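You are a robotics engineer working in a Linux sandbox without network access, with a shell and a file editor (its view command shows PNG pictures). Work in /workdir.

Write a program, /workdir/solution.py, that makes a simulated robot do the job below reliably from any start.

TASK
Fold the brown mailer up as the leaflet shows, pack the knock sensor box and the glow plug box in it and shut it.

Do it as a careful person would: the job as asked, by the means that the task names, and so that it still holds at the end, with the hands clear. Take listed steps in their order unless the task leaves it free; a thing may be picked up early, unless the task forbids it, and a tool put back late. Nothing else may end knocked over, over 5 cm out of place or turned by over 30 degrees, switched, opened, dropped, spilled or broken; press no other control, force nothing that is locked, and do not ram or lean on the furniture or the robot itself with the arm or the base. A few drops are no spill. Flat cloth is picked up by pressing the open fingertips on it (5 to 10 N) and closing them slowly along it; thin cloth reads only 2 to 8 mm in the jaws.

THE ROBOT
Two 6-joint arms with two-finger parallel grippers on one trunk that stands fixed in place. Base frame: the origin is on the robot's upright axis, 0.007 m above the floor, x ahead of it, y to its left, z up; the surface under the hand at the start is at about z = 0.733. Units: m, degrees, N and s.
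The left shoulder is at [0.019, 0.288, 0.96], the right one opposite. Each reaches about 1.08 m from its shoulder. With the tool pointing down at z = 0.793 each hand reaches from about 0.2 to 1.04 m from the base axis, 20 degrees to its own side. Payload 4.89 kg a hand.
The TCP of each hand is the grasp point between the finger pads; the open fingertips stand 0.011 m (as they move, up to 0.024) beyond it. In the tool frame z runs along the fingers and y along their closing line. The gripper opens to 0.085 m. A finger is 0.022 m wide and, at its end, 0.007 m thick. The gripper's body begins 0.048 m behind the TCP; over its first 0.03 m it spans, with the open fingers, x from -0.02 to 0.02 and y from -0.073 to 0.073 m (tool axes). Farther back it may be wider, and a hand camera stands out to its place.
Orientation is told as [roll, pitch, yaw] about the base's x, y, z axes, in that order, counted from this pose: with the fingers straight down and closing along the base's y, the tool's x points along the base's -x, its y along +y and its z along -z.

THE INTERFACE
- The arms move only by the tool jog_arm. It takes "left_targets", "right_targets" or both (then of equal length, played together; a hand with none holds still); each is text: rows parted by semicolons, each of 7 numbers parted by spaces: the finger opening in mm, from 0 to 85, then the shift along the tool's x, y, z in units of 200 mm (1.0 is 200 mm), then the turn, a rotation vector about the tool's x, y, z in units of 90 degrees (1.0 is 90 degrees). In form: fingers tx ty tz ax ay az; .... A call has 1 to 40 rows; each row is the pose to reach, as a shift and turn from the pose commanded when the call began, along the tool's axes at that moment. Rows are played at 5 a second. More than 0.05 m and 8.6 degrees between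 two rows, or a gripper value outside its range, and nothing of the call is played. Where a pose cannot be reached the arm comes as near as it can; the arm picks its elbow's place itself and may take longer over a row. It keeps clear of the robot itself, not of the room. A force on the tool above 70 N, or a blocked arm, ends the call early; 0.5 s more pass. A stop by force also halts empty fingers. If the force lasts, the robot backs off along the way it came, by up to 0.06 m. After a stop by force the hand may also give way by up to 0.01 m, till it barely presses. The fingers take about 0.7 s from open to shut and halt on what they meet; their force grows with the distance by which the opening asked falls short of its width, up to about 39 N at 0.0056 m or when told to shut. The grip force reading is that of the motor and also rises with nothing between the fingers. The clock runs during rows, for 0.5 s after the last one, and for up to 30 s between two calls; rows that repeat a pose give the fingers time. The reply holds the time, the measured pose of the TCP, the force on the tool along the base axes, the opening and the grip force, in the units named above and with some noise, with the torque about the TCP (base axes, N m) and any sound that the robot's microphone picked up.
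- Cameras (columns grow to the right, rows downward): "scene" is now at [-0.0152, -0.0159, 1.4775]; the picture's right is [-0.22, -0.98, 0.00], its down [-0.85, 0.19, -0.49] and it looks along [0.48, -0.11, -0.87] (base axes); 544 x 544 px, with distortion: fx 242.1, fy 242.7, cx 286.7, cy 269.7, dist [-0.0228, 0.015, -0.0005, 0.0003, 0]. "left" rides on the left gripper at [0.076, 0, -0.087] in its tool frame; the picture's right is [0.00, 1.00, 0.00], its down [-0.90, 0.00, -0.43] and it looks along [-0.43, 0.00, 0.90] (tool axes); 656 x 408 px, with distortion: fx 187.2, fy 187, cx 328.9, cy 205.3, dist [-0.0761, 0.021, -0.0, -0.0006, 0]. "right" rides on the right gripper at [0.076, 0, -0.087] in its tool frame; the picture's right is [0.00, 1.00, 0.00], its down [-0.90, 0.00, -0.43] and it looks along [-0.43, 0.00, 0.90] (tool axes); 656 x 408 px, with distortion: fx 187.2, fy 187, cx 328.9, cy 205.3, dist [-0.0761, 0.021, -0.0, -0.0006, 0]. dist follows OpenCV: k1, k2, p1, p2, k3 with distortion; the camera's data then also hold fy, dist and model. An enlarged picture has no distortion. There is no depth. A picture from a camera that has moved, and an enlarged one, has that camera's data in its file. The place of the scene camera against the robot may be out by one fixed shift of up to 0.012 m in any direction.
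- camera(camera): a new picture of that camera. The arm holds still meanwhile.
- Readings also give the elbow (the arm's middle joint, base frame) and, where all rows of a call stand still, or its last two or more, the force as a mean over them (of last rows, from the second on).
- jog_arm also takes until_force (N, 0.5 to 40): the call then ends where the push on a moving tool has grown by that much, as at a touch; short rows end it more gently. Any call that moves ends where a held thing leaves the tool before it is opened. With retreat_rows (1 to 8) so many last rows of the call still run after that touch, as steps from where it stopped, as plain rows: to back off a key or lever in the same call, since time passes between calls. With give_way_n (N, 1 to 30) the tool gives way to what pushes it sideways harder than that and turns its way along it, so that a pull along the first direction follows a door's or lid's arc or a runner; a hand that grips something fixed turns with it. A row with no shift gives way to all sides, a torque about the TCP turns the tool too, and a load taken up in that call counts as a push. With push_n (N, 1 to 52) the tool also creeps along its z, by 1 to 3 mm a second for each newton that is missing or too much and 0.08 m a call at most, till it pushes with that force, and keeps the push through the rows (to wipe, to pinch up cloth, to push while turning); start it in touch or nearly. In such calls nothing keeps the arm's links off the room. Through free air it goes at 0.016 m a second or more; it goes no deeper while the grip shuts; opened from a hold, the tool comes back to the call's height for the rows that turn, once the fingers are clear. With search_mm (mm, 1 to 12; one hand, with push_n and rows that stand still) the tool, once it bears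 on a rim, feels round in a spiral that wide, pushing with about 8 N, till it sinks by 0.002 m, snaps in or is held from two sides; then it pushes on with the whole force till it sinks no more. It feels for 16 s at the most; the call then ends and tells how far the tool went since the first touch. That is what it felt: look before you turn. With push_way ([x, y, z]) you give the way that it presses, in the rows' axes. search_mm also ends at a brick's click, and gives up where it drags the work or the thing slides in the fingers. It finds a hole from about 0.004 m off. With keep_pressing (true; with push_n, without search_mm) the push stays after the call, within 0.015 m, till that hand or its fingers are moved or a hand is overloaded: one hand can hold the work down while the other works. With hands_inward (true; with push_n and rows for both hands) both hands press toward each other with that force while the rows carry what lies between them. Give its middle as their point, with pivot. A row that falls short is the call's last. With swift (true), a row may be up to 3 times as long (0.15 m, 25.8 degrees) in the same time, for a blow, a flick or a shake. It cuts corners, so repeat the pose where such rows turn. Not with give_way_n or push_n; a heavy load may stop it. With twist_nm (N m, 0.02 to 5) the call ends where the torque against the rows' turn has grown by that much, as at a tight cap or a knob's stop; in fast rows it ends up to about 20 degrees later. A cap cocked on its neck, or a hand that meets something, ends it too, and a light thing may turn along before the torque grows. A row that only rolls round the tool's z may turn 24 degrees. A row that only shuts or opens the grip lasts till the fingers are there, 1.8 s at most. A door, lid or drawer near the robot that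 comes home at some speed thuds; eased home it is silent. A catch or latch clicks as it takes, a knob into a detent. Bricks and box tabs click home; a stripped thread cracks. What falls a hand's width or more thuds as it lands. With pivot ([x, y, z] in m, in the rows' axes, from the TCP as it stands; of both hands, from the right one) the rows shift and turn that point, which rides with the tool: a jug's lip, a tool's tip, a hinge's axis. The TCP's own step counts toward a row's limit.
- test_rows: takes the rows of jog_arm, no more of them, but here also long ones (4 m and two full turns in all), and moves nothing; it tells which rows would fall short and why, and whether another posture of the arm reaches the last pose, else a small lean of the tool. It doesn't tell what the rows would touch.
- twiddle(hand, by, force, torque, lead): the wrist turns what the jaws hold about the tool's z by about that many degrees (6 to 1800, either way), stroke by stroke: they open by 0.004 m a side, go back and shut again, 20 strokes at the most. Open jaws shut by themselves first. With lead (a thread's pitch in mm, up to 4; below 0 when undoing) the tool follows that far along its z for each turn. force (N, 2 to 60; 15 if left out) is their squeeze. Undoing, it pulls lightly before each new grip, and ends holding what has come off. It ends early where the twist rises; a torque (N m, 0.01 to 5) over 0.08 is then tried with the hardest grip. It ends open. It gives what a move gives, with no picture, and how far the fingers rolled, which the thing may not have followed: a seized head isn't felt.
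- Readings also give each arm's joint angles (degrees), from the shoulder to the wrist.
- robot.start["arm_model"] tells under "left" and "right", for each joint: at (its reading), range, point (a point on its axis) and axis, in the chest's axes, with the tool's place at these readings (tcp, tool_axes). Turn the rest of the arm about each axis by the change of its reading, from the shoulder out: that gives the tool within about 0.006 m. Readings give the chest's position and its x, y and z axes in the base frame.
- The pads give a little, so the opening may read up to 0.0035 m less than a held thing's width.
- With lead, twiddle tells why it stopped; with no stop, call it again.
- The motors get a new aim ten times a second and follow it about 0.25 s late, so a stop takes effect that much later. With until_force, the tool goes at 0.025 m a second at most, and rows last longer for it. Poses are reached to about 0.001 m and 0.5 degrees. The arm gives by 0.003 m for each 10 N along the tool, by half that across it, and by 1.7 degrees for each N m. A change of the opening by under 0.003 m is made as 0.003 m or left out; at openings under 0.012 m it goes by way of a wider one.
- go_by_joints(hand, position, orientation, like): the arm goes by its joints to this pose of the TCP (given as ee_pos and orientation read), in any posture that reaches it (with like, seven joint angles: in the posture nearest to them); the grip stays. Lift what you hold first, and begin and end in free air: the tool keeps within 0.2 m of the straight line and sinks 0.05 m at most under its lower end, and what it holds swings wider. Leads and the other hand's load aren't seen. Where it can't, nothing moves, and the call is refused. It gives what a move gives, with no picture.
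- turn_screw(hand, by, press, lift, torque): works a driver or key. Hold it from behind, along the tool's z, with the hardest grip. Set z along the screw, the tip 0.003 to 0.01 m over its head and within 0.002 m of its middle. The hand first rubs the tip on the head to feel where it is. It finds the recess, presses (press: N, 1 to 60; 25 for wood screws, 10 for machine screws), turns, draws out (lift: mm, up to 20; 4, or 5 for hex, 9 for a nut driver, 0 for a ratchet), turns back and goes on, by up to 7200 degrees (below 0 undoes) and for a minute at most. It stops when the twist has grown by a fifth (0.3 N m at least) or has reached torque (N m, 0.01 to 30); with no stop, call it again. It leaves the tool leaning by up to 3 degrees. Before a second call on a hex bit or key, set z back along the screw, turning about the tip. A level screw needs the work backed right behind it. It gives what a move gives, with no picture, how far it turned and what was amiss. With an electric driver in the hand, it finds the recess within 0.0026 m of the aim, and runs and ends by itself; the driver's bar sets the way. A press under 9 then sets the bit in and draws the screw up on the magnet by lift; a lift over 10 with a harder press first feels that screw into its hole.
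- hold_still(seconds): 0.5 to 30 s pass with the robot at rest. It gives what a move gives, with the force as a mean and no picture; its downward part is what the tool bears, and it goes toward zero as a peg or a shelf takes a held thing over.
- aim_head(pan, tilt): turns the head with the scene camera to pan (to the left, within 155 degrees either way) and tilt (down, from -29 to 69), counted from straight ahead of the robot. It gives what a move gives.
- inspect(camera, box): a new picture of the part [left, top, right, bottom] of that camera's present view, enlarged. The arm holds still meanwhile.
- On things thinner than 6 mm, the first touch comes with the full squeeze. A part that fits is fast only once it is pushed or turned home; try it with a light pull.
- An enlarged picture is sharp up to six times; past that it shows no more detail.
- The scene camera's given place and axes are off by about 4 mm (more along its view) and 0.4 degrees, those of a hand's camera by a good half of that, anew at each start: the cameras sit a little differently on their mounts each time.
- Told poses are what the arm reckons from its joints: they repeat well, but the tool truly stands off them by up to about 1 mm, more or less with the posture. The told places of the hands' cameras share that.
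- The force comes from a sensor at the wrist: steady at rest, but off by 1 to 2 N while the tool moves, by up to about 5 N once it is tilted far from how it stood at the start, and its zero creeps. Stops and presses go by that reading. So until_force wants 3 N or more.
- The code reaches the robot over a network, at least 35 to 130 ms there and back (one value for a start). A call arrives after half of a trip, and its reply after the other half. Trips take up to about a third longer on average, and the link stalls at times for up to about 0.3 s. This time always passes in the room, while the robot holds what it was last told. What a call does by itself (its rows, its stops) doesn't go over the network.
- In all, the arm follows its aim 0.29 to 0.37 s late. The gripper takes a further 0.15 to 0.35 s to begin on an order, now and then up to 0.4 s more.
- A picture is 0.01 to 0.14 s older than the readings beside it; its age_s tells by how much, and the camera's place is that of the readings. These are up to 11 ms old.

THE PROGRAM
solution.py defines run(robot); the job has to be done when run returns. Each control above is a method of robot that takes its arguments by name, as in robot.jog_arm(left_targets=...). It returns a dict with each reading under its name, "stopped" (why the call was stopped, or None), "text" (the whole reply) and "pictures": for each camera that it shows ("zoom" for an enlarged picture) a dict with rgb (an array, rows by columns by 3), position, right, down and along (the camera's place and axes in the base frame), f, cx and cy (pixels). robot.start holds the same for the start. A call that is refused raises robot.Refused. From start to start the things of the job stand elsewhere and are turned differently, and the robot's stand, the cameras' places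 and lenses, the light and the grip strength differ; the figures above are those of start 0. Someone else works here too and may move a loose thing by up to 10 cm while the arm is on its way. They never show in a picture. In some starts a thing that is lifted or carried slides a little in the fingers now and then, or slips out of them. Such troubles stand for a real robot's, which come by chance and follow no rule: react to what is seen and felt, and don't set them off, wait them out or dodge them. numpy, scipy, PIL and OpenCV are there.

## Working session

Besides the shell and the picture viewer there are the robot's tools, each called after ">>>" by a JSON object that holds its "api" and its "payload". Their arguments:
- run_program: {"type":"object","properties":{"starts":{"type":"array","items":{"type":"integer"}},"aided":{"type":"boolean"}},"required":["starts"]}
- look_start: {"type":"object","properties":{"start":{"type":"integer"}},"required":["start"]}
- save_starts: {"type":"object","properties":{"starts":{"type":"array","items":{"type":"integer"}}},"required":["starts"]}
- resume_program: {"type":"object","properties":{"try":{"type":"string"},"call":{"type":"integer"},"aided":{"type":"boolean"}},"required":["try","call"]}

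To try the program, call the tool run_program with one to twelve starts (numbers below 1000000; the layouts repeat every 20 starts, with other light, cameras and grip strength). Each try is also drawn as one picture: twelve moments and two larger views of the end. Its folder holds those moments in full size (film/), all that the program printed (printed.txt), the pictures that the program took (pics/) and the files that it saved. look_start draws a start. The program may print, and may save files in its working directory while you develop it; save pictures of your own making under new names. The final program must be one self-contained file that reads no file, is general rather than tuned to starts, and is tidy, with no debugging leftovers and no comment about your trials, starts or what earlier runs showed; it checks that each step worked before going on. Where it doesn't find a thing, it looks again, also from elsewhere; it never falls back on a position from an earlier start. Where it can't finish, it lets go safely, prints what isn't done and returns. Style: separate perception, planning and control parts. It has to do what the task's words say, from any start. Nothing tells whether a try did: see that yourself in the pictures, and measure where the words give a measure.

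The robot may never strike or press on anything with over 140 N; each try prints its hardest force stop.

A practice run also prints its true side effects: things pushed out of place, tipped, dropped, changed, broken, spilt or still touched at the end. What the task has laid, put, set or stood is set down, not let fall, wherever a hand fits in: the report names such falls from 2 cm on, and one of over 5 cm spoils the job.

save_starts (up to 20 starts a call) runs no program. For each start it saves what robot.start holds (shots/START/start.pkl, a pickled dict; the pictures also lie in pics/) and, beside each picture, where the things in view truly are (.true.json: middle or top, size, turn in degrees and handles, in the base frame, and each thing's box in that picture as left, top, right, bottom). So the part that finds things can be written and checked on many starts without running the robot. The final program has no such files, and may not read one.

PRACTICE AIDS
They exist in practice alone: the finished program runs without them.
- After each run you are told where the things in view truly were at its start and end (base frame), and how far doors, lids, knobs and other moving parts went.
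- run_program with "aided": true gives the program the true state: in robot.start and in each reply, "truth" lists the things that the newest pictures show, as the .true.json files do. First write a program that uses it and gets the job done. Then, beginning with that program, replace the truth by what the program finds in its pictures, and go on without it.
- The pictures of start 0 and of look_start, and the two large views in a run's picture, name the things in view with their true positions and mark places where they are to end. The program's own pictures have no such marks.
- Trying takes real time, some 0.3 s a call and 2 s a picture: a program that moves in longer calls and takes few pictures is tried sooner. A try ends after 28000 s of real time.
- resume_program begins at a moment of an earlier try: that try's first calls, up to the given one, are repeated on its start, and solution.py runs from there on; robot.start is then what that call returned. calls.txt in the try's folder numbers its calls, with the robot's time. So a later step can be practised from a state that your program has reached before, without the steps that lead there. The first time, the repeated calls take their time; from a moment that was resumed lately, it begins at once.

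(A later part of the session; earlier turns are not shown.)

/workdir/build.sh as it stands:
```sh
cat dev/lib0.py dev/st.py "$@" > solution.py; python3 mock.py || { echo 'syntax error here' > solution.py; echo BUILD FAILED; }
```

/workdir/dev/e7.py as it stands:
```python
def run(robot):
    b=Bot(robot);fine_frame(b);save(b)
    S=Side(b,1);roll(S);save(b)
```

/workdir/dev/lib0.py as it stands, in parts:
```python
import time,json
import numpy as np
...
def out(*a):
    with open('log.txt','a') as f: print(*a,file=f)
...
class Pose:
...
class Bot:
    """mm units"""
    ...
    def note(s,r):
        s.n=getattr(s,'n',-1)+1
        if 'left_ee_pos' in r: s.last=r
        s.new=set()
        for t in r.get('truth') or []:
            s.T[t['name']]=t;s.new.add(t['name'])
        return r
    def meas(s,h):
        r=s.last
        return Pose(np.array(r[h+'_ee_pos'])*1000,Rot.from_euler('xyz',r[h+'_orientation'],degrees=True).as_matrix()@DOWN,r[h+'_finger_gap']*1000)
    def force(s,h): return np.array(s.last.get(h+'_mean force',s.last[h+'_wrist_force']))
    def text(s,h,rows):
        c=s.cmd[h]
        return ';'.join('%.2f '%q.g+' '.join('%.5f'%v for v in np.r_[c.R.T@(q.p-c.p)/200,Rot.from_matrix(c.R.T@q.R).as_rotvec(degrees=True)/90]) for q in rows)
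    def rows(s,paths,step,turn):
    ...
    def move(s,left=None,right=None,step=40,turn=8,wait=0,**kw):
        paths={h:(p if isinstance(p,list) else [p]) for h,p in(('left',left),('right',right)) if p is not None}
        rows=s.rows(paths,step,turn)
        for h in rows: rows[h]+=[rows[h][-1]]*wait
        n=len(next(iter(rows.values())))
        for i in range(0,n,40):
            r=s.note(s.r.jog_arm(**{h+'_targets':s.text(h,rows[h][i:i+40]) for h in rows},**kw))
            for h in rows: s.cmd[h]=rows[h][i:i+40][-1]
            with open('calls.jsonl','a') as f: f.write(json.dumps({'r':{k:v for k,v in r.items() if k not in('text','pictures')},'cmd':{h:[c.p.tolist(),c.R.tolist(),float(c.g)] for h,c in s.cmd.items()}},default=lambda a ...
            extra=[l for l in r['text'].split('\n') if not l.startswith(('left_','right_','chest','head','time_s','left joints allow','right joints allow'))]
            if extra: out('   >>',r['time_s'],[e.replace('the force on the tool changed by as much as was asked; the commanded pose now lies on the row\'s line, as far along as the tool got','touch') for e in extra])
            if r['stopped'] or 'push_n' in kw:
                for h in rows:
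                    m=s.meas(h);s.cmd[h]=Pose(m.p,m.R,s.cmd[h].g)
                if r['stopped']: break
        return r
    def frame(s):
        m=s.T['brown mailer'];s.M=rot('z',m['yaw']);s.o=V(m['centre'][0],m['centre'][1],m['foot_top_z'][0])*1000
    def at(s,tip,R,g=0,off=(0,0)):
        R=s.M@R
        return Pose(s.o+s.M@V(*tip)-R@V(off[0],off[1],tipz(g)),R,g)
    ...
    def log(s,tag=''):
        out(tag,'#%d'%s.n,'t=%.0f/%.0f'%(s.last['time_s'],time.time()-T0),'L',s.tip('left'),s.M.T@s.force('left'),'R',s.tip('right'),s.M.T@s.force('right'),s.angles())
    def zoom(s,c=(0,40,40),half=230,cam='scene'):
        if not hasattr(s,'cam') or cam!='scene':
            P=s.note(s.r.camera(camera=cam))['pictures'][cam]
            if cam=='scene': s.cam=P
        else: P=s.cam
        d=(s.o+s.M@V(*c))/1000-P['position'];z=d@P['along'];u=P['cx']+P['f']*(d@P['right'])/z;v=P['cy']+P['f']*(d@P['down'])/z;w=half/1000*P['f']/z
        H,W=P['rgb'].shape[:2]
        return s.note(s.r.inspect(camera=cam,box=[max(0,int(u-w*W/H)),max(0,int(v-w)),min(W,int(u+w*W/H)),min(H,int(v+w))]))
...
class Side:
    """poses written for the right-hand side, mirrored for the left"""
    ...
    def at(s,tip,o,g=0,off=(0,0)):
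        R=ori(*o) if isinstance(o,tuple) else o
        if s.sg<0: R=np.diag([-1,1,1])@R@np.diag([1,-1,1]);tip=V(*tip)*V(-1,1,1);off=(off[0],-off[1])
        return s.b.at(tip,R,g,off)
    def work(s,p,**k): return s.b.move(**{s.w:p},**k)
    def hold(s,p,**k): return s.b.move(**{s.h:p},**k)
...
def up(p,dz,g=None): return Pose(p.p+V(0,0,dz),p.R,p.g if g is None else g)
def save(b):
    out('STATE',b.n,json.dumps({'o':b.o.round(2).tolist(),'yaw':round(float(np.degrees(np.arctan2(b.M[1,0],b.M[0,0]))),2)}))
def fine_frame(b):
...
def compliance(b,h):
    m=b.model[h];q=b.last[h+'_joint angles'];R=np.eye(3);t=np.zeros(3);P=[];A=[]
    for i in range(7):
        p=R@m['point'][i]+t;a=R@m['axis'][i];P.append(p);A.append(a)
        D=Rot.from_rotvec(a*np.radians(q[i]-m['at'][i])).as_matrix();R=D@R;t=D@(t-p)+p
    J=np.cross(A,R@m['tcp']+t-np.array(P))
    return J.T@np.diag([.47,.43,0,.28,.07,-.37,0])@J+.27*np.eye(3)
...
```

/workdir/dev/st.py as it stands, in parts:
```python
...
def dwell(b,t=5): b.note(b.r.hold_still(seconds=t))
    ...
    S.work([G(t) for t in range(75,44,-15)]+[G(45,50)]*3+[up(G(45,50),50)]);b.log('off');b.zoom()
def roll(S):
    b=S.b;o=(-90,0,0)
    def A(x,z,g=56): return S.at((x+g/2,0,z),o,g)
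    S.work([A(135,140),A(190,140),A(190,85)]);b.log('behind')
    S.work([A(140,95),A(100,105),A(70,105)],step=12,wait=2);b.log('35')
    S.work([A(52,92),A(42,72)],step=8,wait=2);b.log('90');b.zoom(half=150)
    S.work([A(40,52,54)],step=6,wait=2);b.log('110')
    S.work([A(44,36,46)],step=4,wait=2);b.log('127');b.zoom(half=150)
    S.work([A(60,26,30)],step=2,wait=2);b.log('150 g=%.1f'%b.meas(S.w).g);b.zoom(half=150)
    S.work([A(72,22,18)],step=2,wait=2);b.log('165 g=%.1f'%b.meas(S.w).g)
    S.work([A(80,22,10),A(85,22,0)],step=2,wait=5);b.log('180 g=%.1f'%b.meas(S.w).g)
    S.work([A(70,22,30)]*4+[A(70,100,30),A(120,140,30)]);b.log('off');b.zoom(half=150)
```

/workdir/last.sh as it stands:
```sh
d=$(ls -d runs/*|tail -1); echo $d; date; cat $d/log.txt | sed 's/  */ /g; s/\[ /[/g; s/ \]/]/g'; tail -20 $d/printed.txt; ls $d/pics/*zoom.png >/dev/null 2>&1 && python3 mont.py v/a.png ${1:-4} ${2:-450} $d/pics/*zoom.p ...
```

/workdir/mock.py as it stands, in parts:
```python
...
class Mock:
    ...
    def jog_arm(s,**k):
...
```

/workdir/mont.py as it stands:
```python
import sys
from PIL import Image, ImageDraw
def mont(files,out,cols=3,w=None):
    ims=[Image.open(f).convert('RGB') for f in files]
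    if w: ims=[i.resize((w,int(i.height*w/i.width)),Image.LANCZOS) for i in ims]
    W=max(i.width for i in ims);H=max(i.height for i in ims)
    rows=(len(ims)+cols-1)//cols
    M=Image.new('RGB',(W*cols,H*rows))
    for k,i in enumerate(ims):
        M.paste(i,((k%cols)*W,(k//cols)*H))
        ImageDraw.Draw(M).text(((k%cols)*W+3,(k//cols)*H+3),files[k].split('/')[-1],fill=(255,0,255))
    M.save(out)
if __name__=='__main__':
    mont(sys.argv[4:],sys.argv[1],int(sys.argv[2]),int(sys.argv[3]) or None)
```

>>> {"api": "resume_program", "payload": {"try": "022_start9", "call": 72, "aided": true}}

```text
start 9: the program ran to its end; ended at 201 s after 14 calls; force stops 0; side effects: return box is still touched; picture: runs/023_start9/film.png
truly, at the start (base frame, m): brown mailer middle [0.519, 0.032, 0.732], turned -81.0 degrees; knock sensor box middle [0.517, -0.268, 0.739], turned 13.0 degrees; brown mailer inside top [0.523, 0.033, 0.733], turned -81.0 degrees; glow plug box middle [0.469, 0.327, 0.741], turned 121.0 degrees; brown mailer right inner wall middle [0.547, -0.155, 0.732], turned to 0.0 degrees (shut 90.0, open 0.0); brown mailer right wall top middle [0.542, -0.121, 0.732], turned to 0.0 degrees (shut 90.0, open 0.0); brown mailer left lid wing middle [0.676, 0.158, 0.732], turned to 0.0 degrees (shut 90.0, open 0.0); brown mailer right back ear middle [0.621, -0.064, 0.732], turned to 0.0 degrees (shut 90.0, open 0.0); brown mailer right outer wall middle [0.537, -0.087, 0.732], turned to -0.0 degrees (shut 90.0, open 0.0); brown mailer left back ear middle [0.588, 0.154, 0.732], turned to 0.0 degrees (shut 90.0, open 0.0); brown mailer right lid wing middle [0.707, -0.041, 0.732], turned to 0.0 degrees (shut 90.0, open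 0.0); brown mailer right front ear middle [0.45, -0.09, 0.732], turned to -0.0 degrees (shut 90.0, open 0.0); brown mailer left inner wall middle [0.49, 0.219, 0.732], turned to 0.0 degrees (shut 90.0, open 0.0); brown mailer left wall top middle [0.495, 0.185, 0.732], turned to 0.0 degrees (shut 90.0, open 0.0); leaflet middle [0.922, 0.088, 0.863], turned -89.0 degrees; brown mailer lid middle [0.691, 0.058, 0.732], turned to -0.0 degrees (shut 90.0, open 0.0)
truly, at the end (base frame, m): brown mailer middle [0.456, 0.019, 0.732], turned -85.0 degrees; knock sensor box middle [0.517, -0.268, 0.739], turned 13.0 degrees; brown mailer inside top [0.46, 0.019, 0.733], turned -85.0 degrees; glow plug box middle [0.469, 0.327, 0.741], turned 121.0 degrees; brown mailer front wall middle [0.396, 0.013, 0.763], turned to 82.1 degrees (shut 90.0, open 0.0); brown mailer back wall middle [0.519, 0.025, 0.763], turned to 79.3 degrees (shut 90.0, open 0.0); brown mailer left outer wall middle [0.445, 0.139, 0.732], turned to 0.1 degrees (shut 90.0, open 0.0); brown mailer left front ear middle [0.381, 0.122, 0.761], turned to -12.4 degrees (shut 90.0, open 0.0); brown mailer left back ear middle [0.516, 0.134, 0.76], turned to -17.8 degrees (shut 90.0, open 0.0); brown mailer right inner wall middle [0.466, -0.082, 0.803], turned to 72.4 degrees (shut 90.0, open 0.0); brown mailer right wall top middle [0.468, -0.108, 0.785], turned to 27.1 degrees (shut 90.0, open 0.0); brown mailer left wall top middle [0.442, 0.173, 0.732], turned to -0.0 degrees (shut 90.0, open 0.0); brown mailer right lid wing middle [0.577, -0.07, 0.828], turned to -0.9 degrees (shut 90.0, open 0.0); brown mailer right front ear middle [0.429, -0.071, 0.765], turned to 84.9 degrees (shut 90.0, open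 0.0); brown mailer lid middle [0.567, 0.029, 0.828], turned to -41.1 degrees (shut 90.0, open 0.0); brown mailer right back ear middle [0.502, -0.066, 0.766], turned to 81.0 degrees (shut 90.0, open 0.0)
truly, parts that move: brown mailer right inner wall turns from 90 (shut) to 0 (open) degrees: 0 at the start, 0 to 123.2 on the way, 72.4 at the end; brown mailer right wall top turns from 90 (shut) to 0 (open) degrees: 0 at the start, -3.5 to 55.4 on the way, 27.1 at the end; brown mailer left lid wing turns from 90 (shut) to 0 (open) degrees: 0 at the start, -1.1 to 0 on the way, -1.1 at the end; brown mailer right back ear turns from 90 (shut) to 0 (open) degrees: 0 at the start, -17.8 to 139.7 on the way, 81 at the end; brown mailer right outer wall turns from 90 (shut) to 0 (open) degrees: -0 at the start, -0 to 90.5 on the way, 90.5 at the end; brown mailer left back ear turns from 90 (shut) to 0 (open) degrees: 0 at the start, -17.8 to 0 on the way, -17.8 at the end; brown mailer right lid wing turns from 90 (shut) to 0 (open) degrees: 0 at the start, -8.7 to 0 on the way, -0.9 at the end; brown mailer right front ear turns from 90 (shut) to 0 (open) degrees: -0 at the start, -12.4 to 146.9 on the way, 84.9 at the end
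```

```bash
cd /workdir && sh last.sh 4 450
```

```text
runs/023_start9
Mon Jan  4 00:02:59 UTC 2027
STATE 0 {"o": [455.8, 22.4, 730.0], "yaw": -84.44}
behind #1 L(-35.0 0.0 5.3)F(-7 0 45) R(218.9 1.4 85.2) bw=77 fw=82 lbe=-18 lfe=-12 l=-42 rbe=81 rfe=85 riw=28 row=47 rwt=1 yaw=-84
35 #2 R(98.3 0.7 105.0) rbe=89 rfe=89 riw=37 row=89 rwt=4
90 #3 R(70.3 0.3 72.9)F(1 1 2) rbe=91 rfe=91 riw=76 row=90 rwt=13
110 #6 R(67.5 0.1 53.0)F(0 0 2) riw=100 rwt=12
127 #7 R(67.0 0.8 36.4)F(-0 -0 2) rbe=90 rfe=90 riw=119
 >> 191.4 ['stopped in row 8 (right hand): the held thing left the tool; the commanded pose is now the measured one']
150 g=31.2 #9 R(74.6 1.5 29.0)F(-2 -1 10) riw=122 rwt=27
165 g=21.7 #11 L(-34.9 -0.1 5.9)F(-0 -2 3) R(79.8 2.0 26.8)F(-4 -1 12) rwt=39
180 g=9.5 #12 R(86.0 1.8 22.8)F(0 1 4) bw=79 riw=123 rwt=55 x=1 yaw=-85
off #13 R(134.9 0.3 139.7) rbe=81 rfe=85 riw=72 rwt=27 x=3
STATE 14 {"o": [455.8, 22.4, 730.0], "yaw": -84.44}
```

View /workdir/v/a.png

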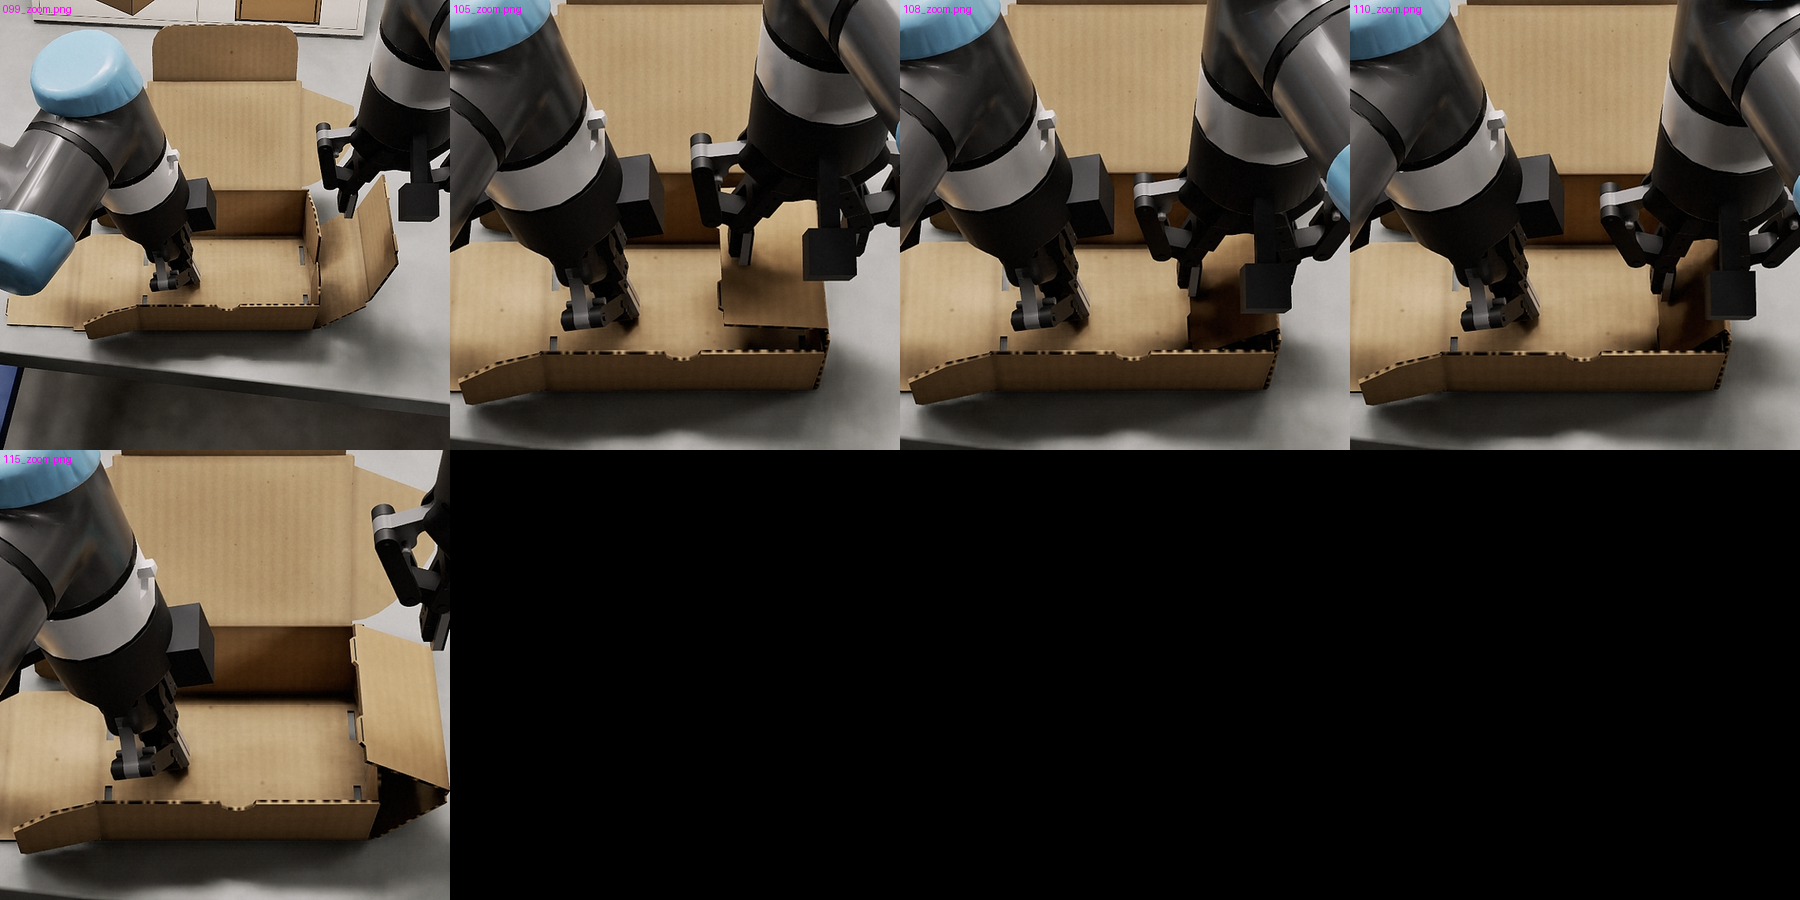

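```bash
cd /workdir; echo 'syntax error here' > solution.py; python3 - <<'E' && sh build.sh dev/e7.py
s=open('dev/lib0.py').read()
i=s.index("        n=len(next(iter(rows.values())))");j=s.index("    def frame(s)")
s=s[:i]+'''        while len(next(iter(rows.values()))):
            r=s.note(s.r.jog_arm(**{h+'_targets':s.text(h,rows[h][:40]) for h in rows},**kw));done=40
            extra=[l for l in r['text'].split('\\n') if not l.startswith(('left_','right_','chest','head','time_s','left joints allow','right joints allow'))]
            if extra and extra[0]: out('   >>',[e[:110] for e in extra])
            if r['stopped']:
                old=dict(s.cmd);done=int(re.search(r'row (\\d+)',r['text']).group(1));n=len(next(iter(rows.values())))
                for h in s.cmd:
                    m=s.meas(h);s.cmd[h]=Pose(m.p,m.R,s.cmd[h].g)
                if 'left the tool' not in r['text']: raise SystemExit
                for h in old: rows.setdefault(h,[old[h]]*n)
                done=min(done,n-1)
            else:
                for h in rows: s.cmd[h]=rows[h][:40][-1]
            rows={h:v[done:] for h,v in rows.items()}
        return r
'''+s[j:]
s=s.replace("import time,json","import time,json,re")
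open('dev/lib0.py','w').write(s)
s=open('dev/st.py').read()
s=s[:s.index("def roll")]+'''def roll(S):
    b=S.b;o=(-90,0,0)
    def A(x,z,g=56): return S.at((x+g/2,-22,z),o,g)
    S.work([A(135,140),A(190,140),A(190,85)])
    S.work([A(140,95),A(100,105),A(70,105),A(52,92),A(42,72),A(40,52,54)],step=12)
    S.work([A(44,36,46),A(60,26,30),A(72,22,18),A(80,22,10)],step=2.5,wait=4);b.log('180 g=%.1f'%b.meas(S.w).g)
    H=S.at((83,36,69),(-90,47,180),off=(0,9.75));H.p+=H.R[:,2]*3
    m=b.meas(S.h)
    S.hold([m,Pose(m.p-m.R[:,2]*100,m.R,0),S.at((-30,20,120),(-90,20,180)),S.at((50,36,95),(-90,47,180)),up(H,8)]);b.log('over');b.zoom(half=150)
    for f in(10,25,45): S.hold(S.lh(up(H,-f/10),(0,0,-f)),step=4,wait=2);b.log('press g=%.1f'%b.meas(S.w).g)
    S.work(A(85,22,0),wait=6);b.log('squeeze g=%.1f'%b.meas(S.w).g);dwell(b,4);b.zoom(half=150)
    S.hold([up(H,8),S.at((50,36,95),(-90,47,180)),S.at((-100,20,150),(-90,20,180))]);b.log('off')
    S.work([A(70,22,30)]*4+[A(70,100,30),A(120,140,30)]);b.log('off');b.zoom(half=150)
'''
open('dev/st.py','w').write(s)
E
sed -i 's#python3 mont.py v/a.png ${1:-4} ${2:-450} $d/pics/\*zoom.png#python3 mont.py v/a.png ${1:-4} ${2:-450} $(ls $d/pics/*zoom.png | tail -${3:-${1:-4}})#' last.sh; cat last.sh
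```

```text
BUILD FAILED
d=$(ls -d runs/*|tail -1); echo $d; date; cat $d/log.txt | sed 's/  */ /g; s/\[ /[/g; s/ \]/]/g'; tail -20 $d/printed.txt; ls $d/pics/*zoom.png >/dev/null 2>&1 && python3 mont.py v/a.png ${1:-4} ${2:-450} $(ls $d/pics/*zoom.png | tail -${3:-${1:-4}})Traceback (most recent call last):
  File "/workdir/mock.py", line 26, in <module>
    os.makedirs('/tmp/mock',exist_ok=True);os.chdir('/tmp/mock');m=Mock();runpy.run_path('/workdir/solution.py')['run'](m);print('mock ok',round(m.st['time_s']))
                                                                          ~~~~~~~~~~~~~~~~~~~~~~~~~~~~~~~~~~~~~~~~~~~~~^^^
  File "/workdir/solution.py", line 280, in run
    S=Side(b,1);roll(S);save(b)
                ~~~~^^^
  File "/workdir/solution.py", line 273, in roll
    S.hold([m,Pose(m.p-m.R[:,2]*100,m.R,0),S.at((-30,20,120),(-90,20,180)),S.at((50,36,95),(-90,47,180)),up(H,8)]);b.log('over');b.zoom(half=150)
    ~~~~~~^^^^^^^^^^^^^^^^^^^^^^^^^^^^^^^^^^^^^^^^^^^^^^^^^^^^^^^^^^^^^^^^^^^^^^^^^^^^^^^^^^^^^^^^^^^^^^^^^^^^^^^^
  File "/workdir/solution.py", line 109, in hold
    def hold(s,p,**k): return s.b.move(**{s.h:p},**k)
                              ~~~~~~~~^^^^^^^^^^^^^^^
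  File "/workdir/solution.py", line 61, in move
    r=s.note(s.r.jog_arm(**{h+'_targets':s.text(h,rows[h][:40]) for h in rows},**kw));done=40
             ~~~~~~~~~~~^^^^^^^^^^^^^^^^^^^^^^^^^^^^^^^^^^^^^^^^^^^^^^^^^^^^^^^^^^^^
  File "/workdir/mock.py", line 18, in jog_arm
    r=np.array([x.split() for x in k[h+'_targets'].split(';')],float);assert np.isfinite(r).all() and len(r)<=40 and r[:,0].min()>=0 and r[:,0].max()<=85
                                                                             ^^^^^^^^^^^^^^^^^^^^^^^^^^^^^^^^^^^^^^^^^^^^^^^^^^^^^^^^^^^^^^^^^^^^^^^^^^^^
AssertionError
```

>>> {"api": "resume_program", "payload": {"try": "022_start9", "call": 72, "aided": true}}

```text
start 9: the program crashed; ended at 176 s after 0 calls; force stops 0; side effects: return box is still touched; picture: runs/024_start9/film.png
truly, at the start (base frame, m): brown mailer middle [0.519, 0.032, 0.732], turned -81.0 degrees; knock sensor box middle [0.517, -0.268, 0.739], turned 13.0 degrees; brown mailer inside top [0.523, 0.033, 0.733], turned -81.0 degrees; glow plug box middle [0.469, 0.327, 0.741], turned 121.0 degrees; brown mailer right inner wall middle [0.547, -0.155, 0.732], turned to 0.0 degrees (shut 90.0, open 0.0); brown mailer right wall top middle [0.542, -0.121, 0.732], turned to 0.0 degrees (shut 90.0, open 0.0); brown mailer left lid wing middle [0.676, 0.158, 0.732], turned to 0.0 degrees (shut 90.0, open 0.0); brown mailer right back ear middle [0.621, -0.064, 0.732], turned to 0.0 degrees (shut 90.0, open 0.0); brown mailer right outer wall middle [0.537, -0.087, 0.732], turned to -0.0 degrees (shut 90.0, open 0.0); brown mailer left back ear middle [0.588, 0.154, 0.732], turned to 0.0 degrees (shut 90.0, open 0.0); brown mailer right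 lid wing middle [0.707, -0.041, 0.732], turned to 0.0 degrees (shut 90.0, open 0.0); brown mailer right front ear middle [0.45, -0.09, 0.732], turned to -0.0 degrees (shut 90.0, open 0.0); brown mailer left inner wall middle [0.49, 0.219, 0.732], turned to 0.0 degrees (shut 90.0, open 0.0); brown mailer left wall top middle [0.495, 0.185, 0.732], turned to 0.0 degrees (shut 90.0, open 0.0); leaflet middle [0.922, 0.088, 0.863], turned -89.0 degrees; brown mailer lid middle [0.691, 0.058, 0.732], turned to -0.0 degrees (shut 90.0, open 0.0)
truly, at the end (base frame, m): brown mailer middle [0.456, 0.022, 0.732], turned -84.0 degrees; knock sensor box middle [0.517, -0.268, 0.739], turned 13.0 degrees; brown mailer inside top [0.46, 0.023, 0.733], turned -84.0 degrees; glow plug box middle [0.469, 0.327, 0.741], turned 121.0 degrees; brown mailer right inner wall middle [0.47, -0.12, 0.814], turned to 27.5 degrees (shut 90.0, open 0.0); brown mailer front wall middle [0.395, 0.017, 0.763], turned to 82.2 degrees (shut 90.0, open 0.0); brown mailer back wall middle [0.519, 0.029, 0.763], turned to 76.7 degrees (shut 90.0, open 0.0); brown mailer left outer wall middle [0.444, 0.142, 0.732], turned to 0.1 degrees (shut 90.0, open 0.0); brown mailer left front ear middle [0.38, 0.125, 0.761], turned to -12.4 degrees (shut 90.0, open 0.0); brown mailer left back ear middle [0.516, 0.138, 0.759], turned to -17.8 degrees (shut 90.0, open 0.0); brown mailer right wall top middle [0.469, -0.11, 0.781], turned to 1.4 degrees (shut 90.0, open 0.0); brown mailer left wall top middle [0.441, 0.177, 0.732], turned to -0.0 degrees (shut 90.0, open 0.0); brown mailer right outer wall middle [0.466, -0.087, 0.755], turned to 47.4 degrees (shut 90.0, open 0.0); brown mailer right front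 ear middle [0.428, -0.068, 0.765], turned to 84.9 degrees (shut 90.0, open 0.0); brown mailer right back ear middle [0.503, -0.062, 0.767], turned to 81.0 degrees (shut 90.0, open 0.0); brown mailer right lid wing middle [0.581, -0.066, 0.825], turned to -0.9 degrees (shut 90.0, open 0.0)
truly, parts that move: brown mailer right inner wall turns from 90 (shut) to 0 (open) degrees: 0 at the start, 0 to 27.5 on the way, 27.5 at the end; brown mailer right wall top turns from 90 (shut) to 0 (open) degrees: 0 at the start, 0 to 1.4 on the way, 1.4 at the end; brown mailer left lid wing turns from 90 (shut) to 0 (open) degrees: 0 at the start, 0 to 0 on the way, 0 at the end; brown mailer right back ear turns from 90 (shut) to 0 (open) degrees: 0 at the start, 0 to 81 on the way, 81 at the end; brown mailer right outer wall turns from 90 (shut) to 0 (open) degrees: -0 at the start, -0 to 47.4 on the way, 47.4 at the end; brown mailer left back ear turns from 90 (shut) to 0 (open) degrees: 0 at the start, -17.8 to 0 on the way, -17.8 at the end; brown mailer right lid wing turns from 90 (shut) to 0 (open) degrees: 0 at the start, -0.9 to 0 on the way, -0.9 at the end; brown mailer right front ear turns from 90 (shut) to 0 (open) degrees: -0 at the start, -0 to 84.9 on the way, 84.9 at the end
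Traceback (most recent call last):
  File "solution.py", line 1
    syntax error here
           ^^^^^
SyntaxError: invalid syntax
```

```bash
cd /workdir && sh last.sh 3 450
```

```text
runs/024_start9
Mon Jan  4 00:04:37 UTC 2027
Traceback (most recent call last):
  File "solution.py", line 1
    syntax error here
           ^^^^^
SyntaxError: invalid syntaxcat: runs/024_start9/log.txt: No such file or directory
```

```bash
cd /workdir && sed -i "s/'%.2f '%q.g/'%.2f '%np.clip(q.g,0,85)/" dev/lib0.py && sh build.sh dev/e7.py
```

```text
mock ok 27
```

>>> {"api": "resume_program", "payload": {"try": "022_start9", "call": 72, "aided": true}}

```text
start 9: the program ran to its end; ended at 210 s after 15 calls; force stops 0; side effects: return box right side is still touched; return box right inner is still touched; return box front is still touched; picture: runs/025_start9/film.png
truly, at the start (base frame, m): brown mailer middle [0.519, 0.032, 0.732], turned -81.0 degrees; knock sensor box middle [0.517, -0.268, 0.739], turned 13.0 degrees; brown mailer inside top [0.523, 0.033, 0.733], turned -81.0 degrees; glow plug box middle [0.469, 0.327, 0.741], turned 121.0 degrees; brown mailer right inner wall middle [0.547, -0.155, 0.732], turned to 0.0 degrees (shut 90.0, open 0.0); brown mailer right wall top middle [0.542, -0.121, 0.732], turned to 0.0 degrees (shut 90.0, open 0.0); brown mailer left lid wing middle [0.676, 0.158, 0.732], turned to 0.0 degrees (shut 90.0, open 0.0); brown mailer right back ear middle [0.621, -0.064, 0.732], turned to 0.0 degrees (shut 90.0, open 0.0); brown mailer right outer wall middle [0.537, -0.087, 0.732], turned to -0.0 degrees (shut 90.0, open 0.0); brown mailer left back ear middle [0.588, 0.154, 0.732], turned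 to 0.0 degrees (shut 90.0, open 0.0); brown mailer right lid wing middle [0.707, -0.041, 0.732], turned to 0.0 degrees (shut 90.0, open 0.0); brown mailer right front ear middle [0.45, -0.09, 0.732], turned to -0.0 degrees (shut 90.0, open 0.0); brown mailer left inner wall middle [0.49, 0.219, 0.732], turned to 0.0 degrees (shut 90.0, open 0.0); brown mailer left wall top middle [0.495, 0.185, 0.732], turned to 0.0 degrees (shut 90.0, open 0.0); leaflet middle [0.922, 0.088, 0.863], turned -89.0 degrees; brown mailer lid middle [0.691, 0.058, 0.732], turned to -0.0 degrees (shut 90.0, open 0.0)
truly, at the end (base frame, m): brown mailer middle [0.41, -0.057, 0.814], turned -67.0 degrees; knock sensor box middle [0.517, -0.268, 0.739], turned 13.0 degrees; glow plug box middle [0.469, 0.327, 0.741], turned 121.0 degrees; brown mailer right front ear middle [0.44, -0.123, 0.881], turned to 89.2 degrees (shut 90.0, open 0.0); brown mailer right wall top middle [0.486, -0.107, 0.874], turned to 44.1 degrees (shut 90.0, open 0.0); brown mailer right inner wall middle [0.463, -0.1, 0.855], turned to 104.7 degrees (shut 90.0, open 0.0); brown mailer right outer wall middle [0.465, -0.123, 0.853], turned to 88.5 degrees (shut 90.0, open 0.0); brown mailer right back ear middle [0.489, -0.115, 0.826], turned to 89.2 degrees (shut 90.0, open 0.0); brown mailer front wall middle [0.389, -0.05, 0.879], turned to 80.5 degrees (shut 90.0, open 0.0); brown mailer left lid wing middle [0.506, 0.087, 0.773], turned to -1.1 degrees (shut 90.0, open 0.0); brown mailer back wall middle [0.471, -0.037, 0.788], turned to 80.5 degrees (shut 90.0, open 0.0); brown mailer left back ear middle [0.431, 0.061, 0.759], turned to -14.5 degrees (shut 90.0, open 0.0); brown mailer left front ear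 middle [0.343, 0.047, 0.859], turned to -12.4 degrees (shut 90.0, open 0.0); brown mailer right lid wing middle [0.583, -0.093, 0.815], turned to -0.9 degrees (shut 90.0, open 0.0); brown mailer left outer wall middle [0.364, 0.052, 0.789], turned to 0.8 degrees (shut 90.0, open 0.0); brown mailer left wall top middle [0.351, 0.083, 0.782], turned to 0.0 degrees (shut 90.0, open 0.0)
truly, parts that move: brown mailer right inner wall turns from 90 (shut) to 0 (open) degrees: 0 at the start, 0 to 124.3 on the way, 104.7 at the end; brown mailer right wall top turns from 90 (shut) to 0 (open) degrees: 0 at the start, 0 to 60.1 on the way, 44.1 at the end; brown mailer left lid wing turns from 90 (shut) to 0 (open) degrees: 0 at the start, -1.1 to 0 on the way, -1.1 at the end; brown mailer right back ear turns from 90 (shut) to 0 (open) degrees: 0 at the start, 0 to 90.6 on the way, 89.2 at the end; brown mailer right outer wall turns from 90 (shut) to 0 (open) degrees: -0 at the start, -0 to 90.4 on the way, 88.5 at the end; brown mailer left back ear turns from 90 (shut) to 0 (open) degrees: 0 at the start, -17.8 to 0 on the way, -14.5 at the end; brown mailer right lid wing turns from 90 (shut) to 0 (open) degrees: 0 at the start, -0.9 to 0 on the way, -0.9 at the end; brown mailer right front ear turns from 90 (shut) to 0 (open) degrees: -0 at the start, -0 to 90.5 on the way, 89.2 at the end
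```

```bash
cd /workdir && sh last.sh 3 450
```

```text
runs/025_start9
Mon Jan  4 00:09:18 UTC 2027
STATE 0 {"o": [455.8, 22.4, 730.0], "yaw": -84.44}
180 g=17.9 #3 L(-34.3 -0.5 5.3)F(-4 -1 45) R(82.1 -21.0 24.4)F(-15 -0 9) bw=77 fw=82 lbe=-18 lfe=-12 l=-42 rbe=90 rfe=90 riw=124 row=90 rwt=42 x=1 yaw=-84
over #4 L(88.9 33.9 66.5)F(-13 -2 7) R(87.9 -20.1 23.2)F(12 -2 8) bw=80 llw=-1 rwt=49 tf=27 x=6 y=4 z=3 yaw=-86 tilt=2
press g=12.5 #7 L(88.9 33.8 65.3)F(-16 -2 36) R(89.2 -20.3 23.1)F(14 1 6) riw=121 rwt=55 yaw=-87
press g=13.3 #8 L(89.8 32.1 44.2)F(-9 -0 6) R(87.9 -21.1 22.6)F(9 -0 4) bw=81 riw=120 rwt=60 x=8 y=16 z=1 yaw=-95 tilt=1
press g=13.3 #9 L(88.9 30.4 34.0)F(-8 1 4) z=0 tilt=0
squeeze g=11.8 #10 L(88.0 29.8 33.8)F(-12 -2 5) R(89.5 -21.1 22.5)F(13 -1 5) y=11 yaw=-92
off #13 L(-99.4 18.8 130.7)F(-0 -1 -1) R(85.5 -21.2 22.4)F(1 1 3) l=-40 x=0 y=0 yaw=-84
off #14 R(135.8 -20.8 140.0) fw=80 lbe=-14 riw=105 row=88 rwt=44 x=74 y=-53 z=82 yaw=-67 tilt=51
STATE 15 {"o": [455.8, 22.4, 730.0], "yaw": -84.44}
```

```bash
cd /workdir && sh last.sh 3 500 | head -3
```

```text
runs/025_start9
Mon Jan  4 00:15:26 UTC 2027
STATE 0 {"o": [455.8, 22.4, 730.0], "yaw": -84.44}
```

View /workdir/v/a.png

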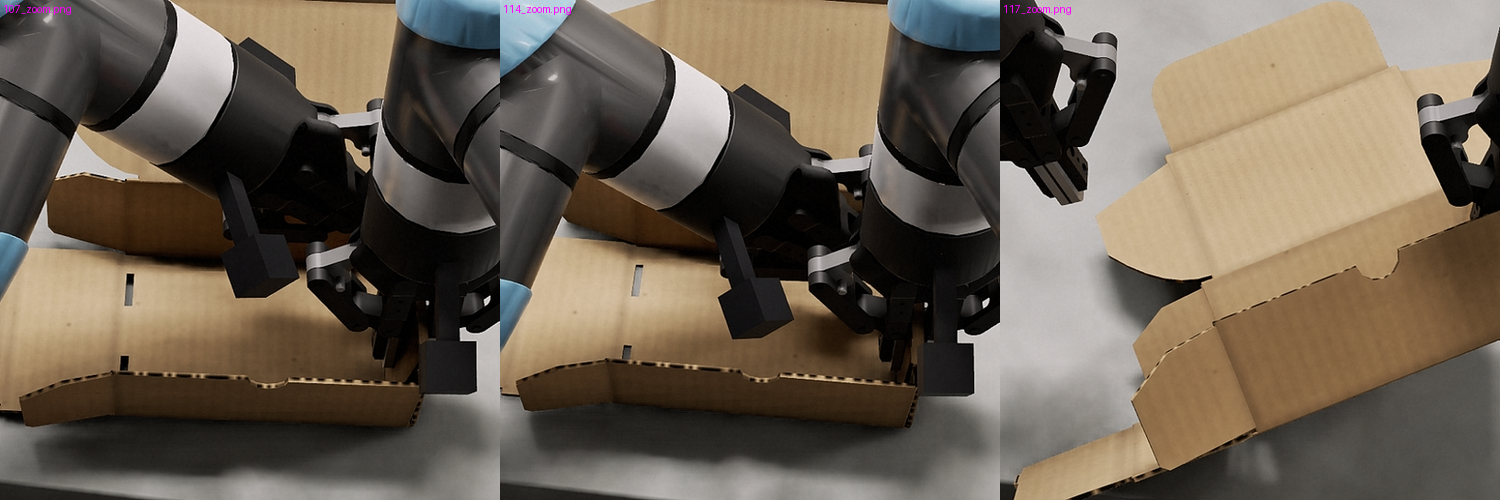

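```bash
cd /workdir
echo 'syntax error here' > solution.py; python3 - <<'E' && sh build.sh dev/e7.py
s=open('dev/lib0.py').read()
s+='''
def resumed(b):
    for h in b.cmd:
        f=b.force(h)
        if np.linalg.norm(f)>5: b.cmd[h].p-=1.1*compliance(b,h)@f
def sync(b,h):
    m=b.meas(h);b.cmd[h]=Pose(m.p,m.R,b.cmd[h].g)
'''
open('dev/lib0.py','w').write(s)
s=open('dev/st.py').read()
s=s[:s.index("def roll")]+'''def ridge(S):
    b=S.b
    def T(x,z): return S.at((x,0,z),(0,0,0),off=(-11,0))
    S.work([up(b.cmd[S.w],15),T(185,145),T(185,85)])
    S.work([T(140,95),T(100,105),T(75,105),T(72,90),T(72,75)],step=12,wait=2);b.log('90')
    S.work(S.lw(T(71,71),(-4,0,-30)),step=4,wait=2);b.log('30N')
    S.work(S.lw(T(68,66),(-5,0,-45)),step=4,wait=2);b.log('45N');dwell(b,5);b.log('dwell');b.zoom(half=150)
    S.work([T(70,75),T(80,95),T(100,115)],step=12);b.log('off')
def roll(S):
    b=S.b;o=(-90,0,0)
    def A(x,z,g=56): return S.at((x+g/2,0,z),o,g)
    S.work([A(84,115),A(84,85)]);S.work(A(84,50),step=10,wait=2);b.log('astride')
    S.work([A(60,50),A(36,50,54)],step=8,wait=2);b.log('up');b.zoom(half=150)
    S.work([A(44,36,46)],step=4,wait=2);b.log('127')
    S.work([A(60,28,30)],step=2.5,wait=2);b.log('150 g=%.1f'%b.meas(S.w).g)
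    S.work([A(72,26,18)],step=2.5,wait=2);b.log('165 g=%.1f'%b.meas(S.w).g)
    S.work([A(85,26,0)],step=2,wait=6);b.log('180 g=%.1f'%b.meas(S.w).g)
    S.work(S.lw(A(85,22,0),(0,0,-35)),step=4,wait=2);b.log('down g=%.1f'%b.meas(S.w).g);dwell(b,3)
    S.work([A(85,24,0)]+[A(55,24,60)]*4);b.log('open');b.zoom(half=150)
'''
open('dev/st.py','w').write(s)
open('dev/e7.py','w').write('''def run(robot):
    b=Bot(robot);resumed(b);fine_frame(b);save(b)
    S=Side(b,1);ridge(S);roll(S);save(b)
''')
E
```

```text
mock ok 33
```

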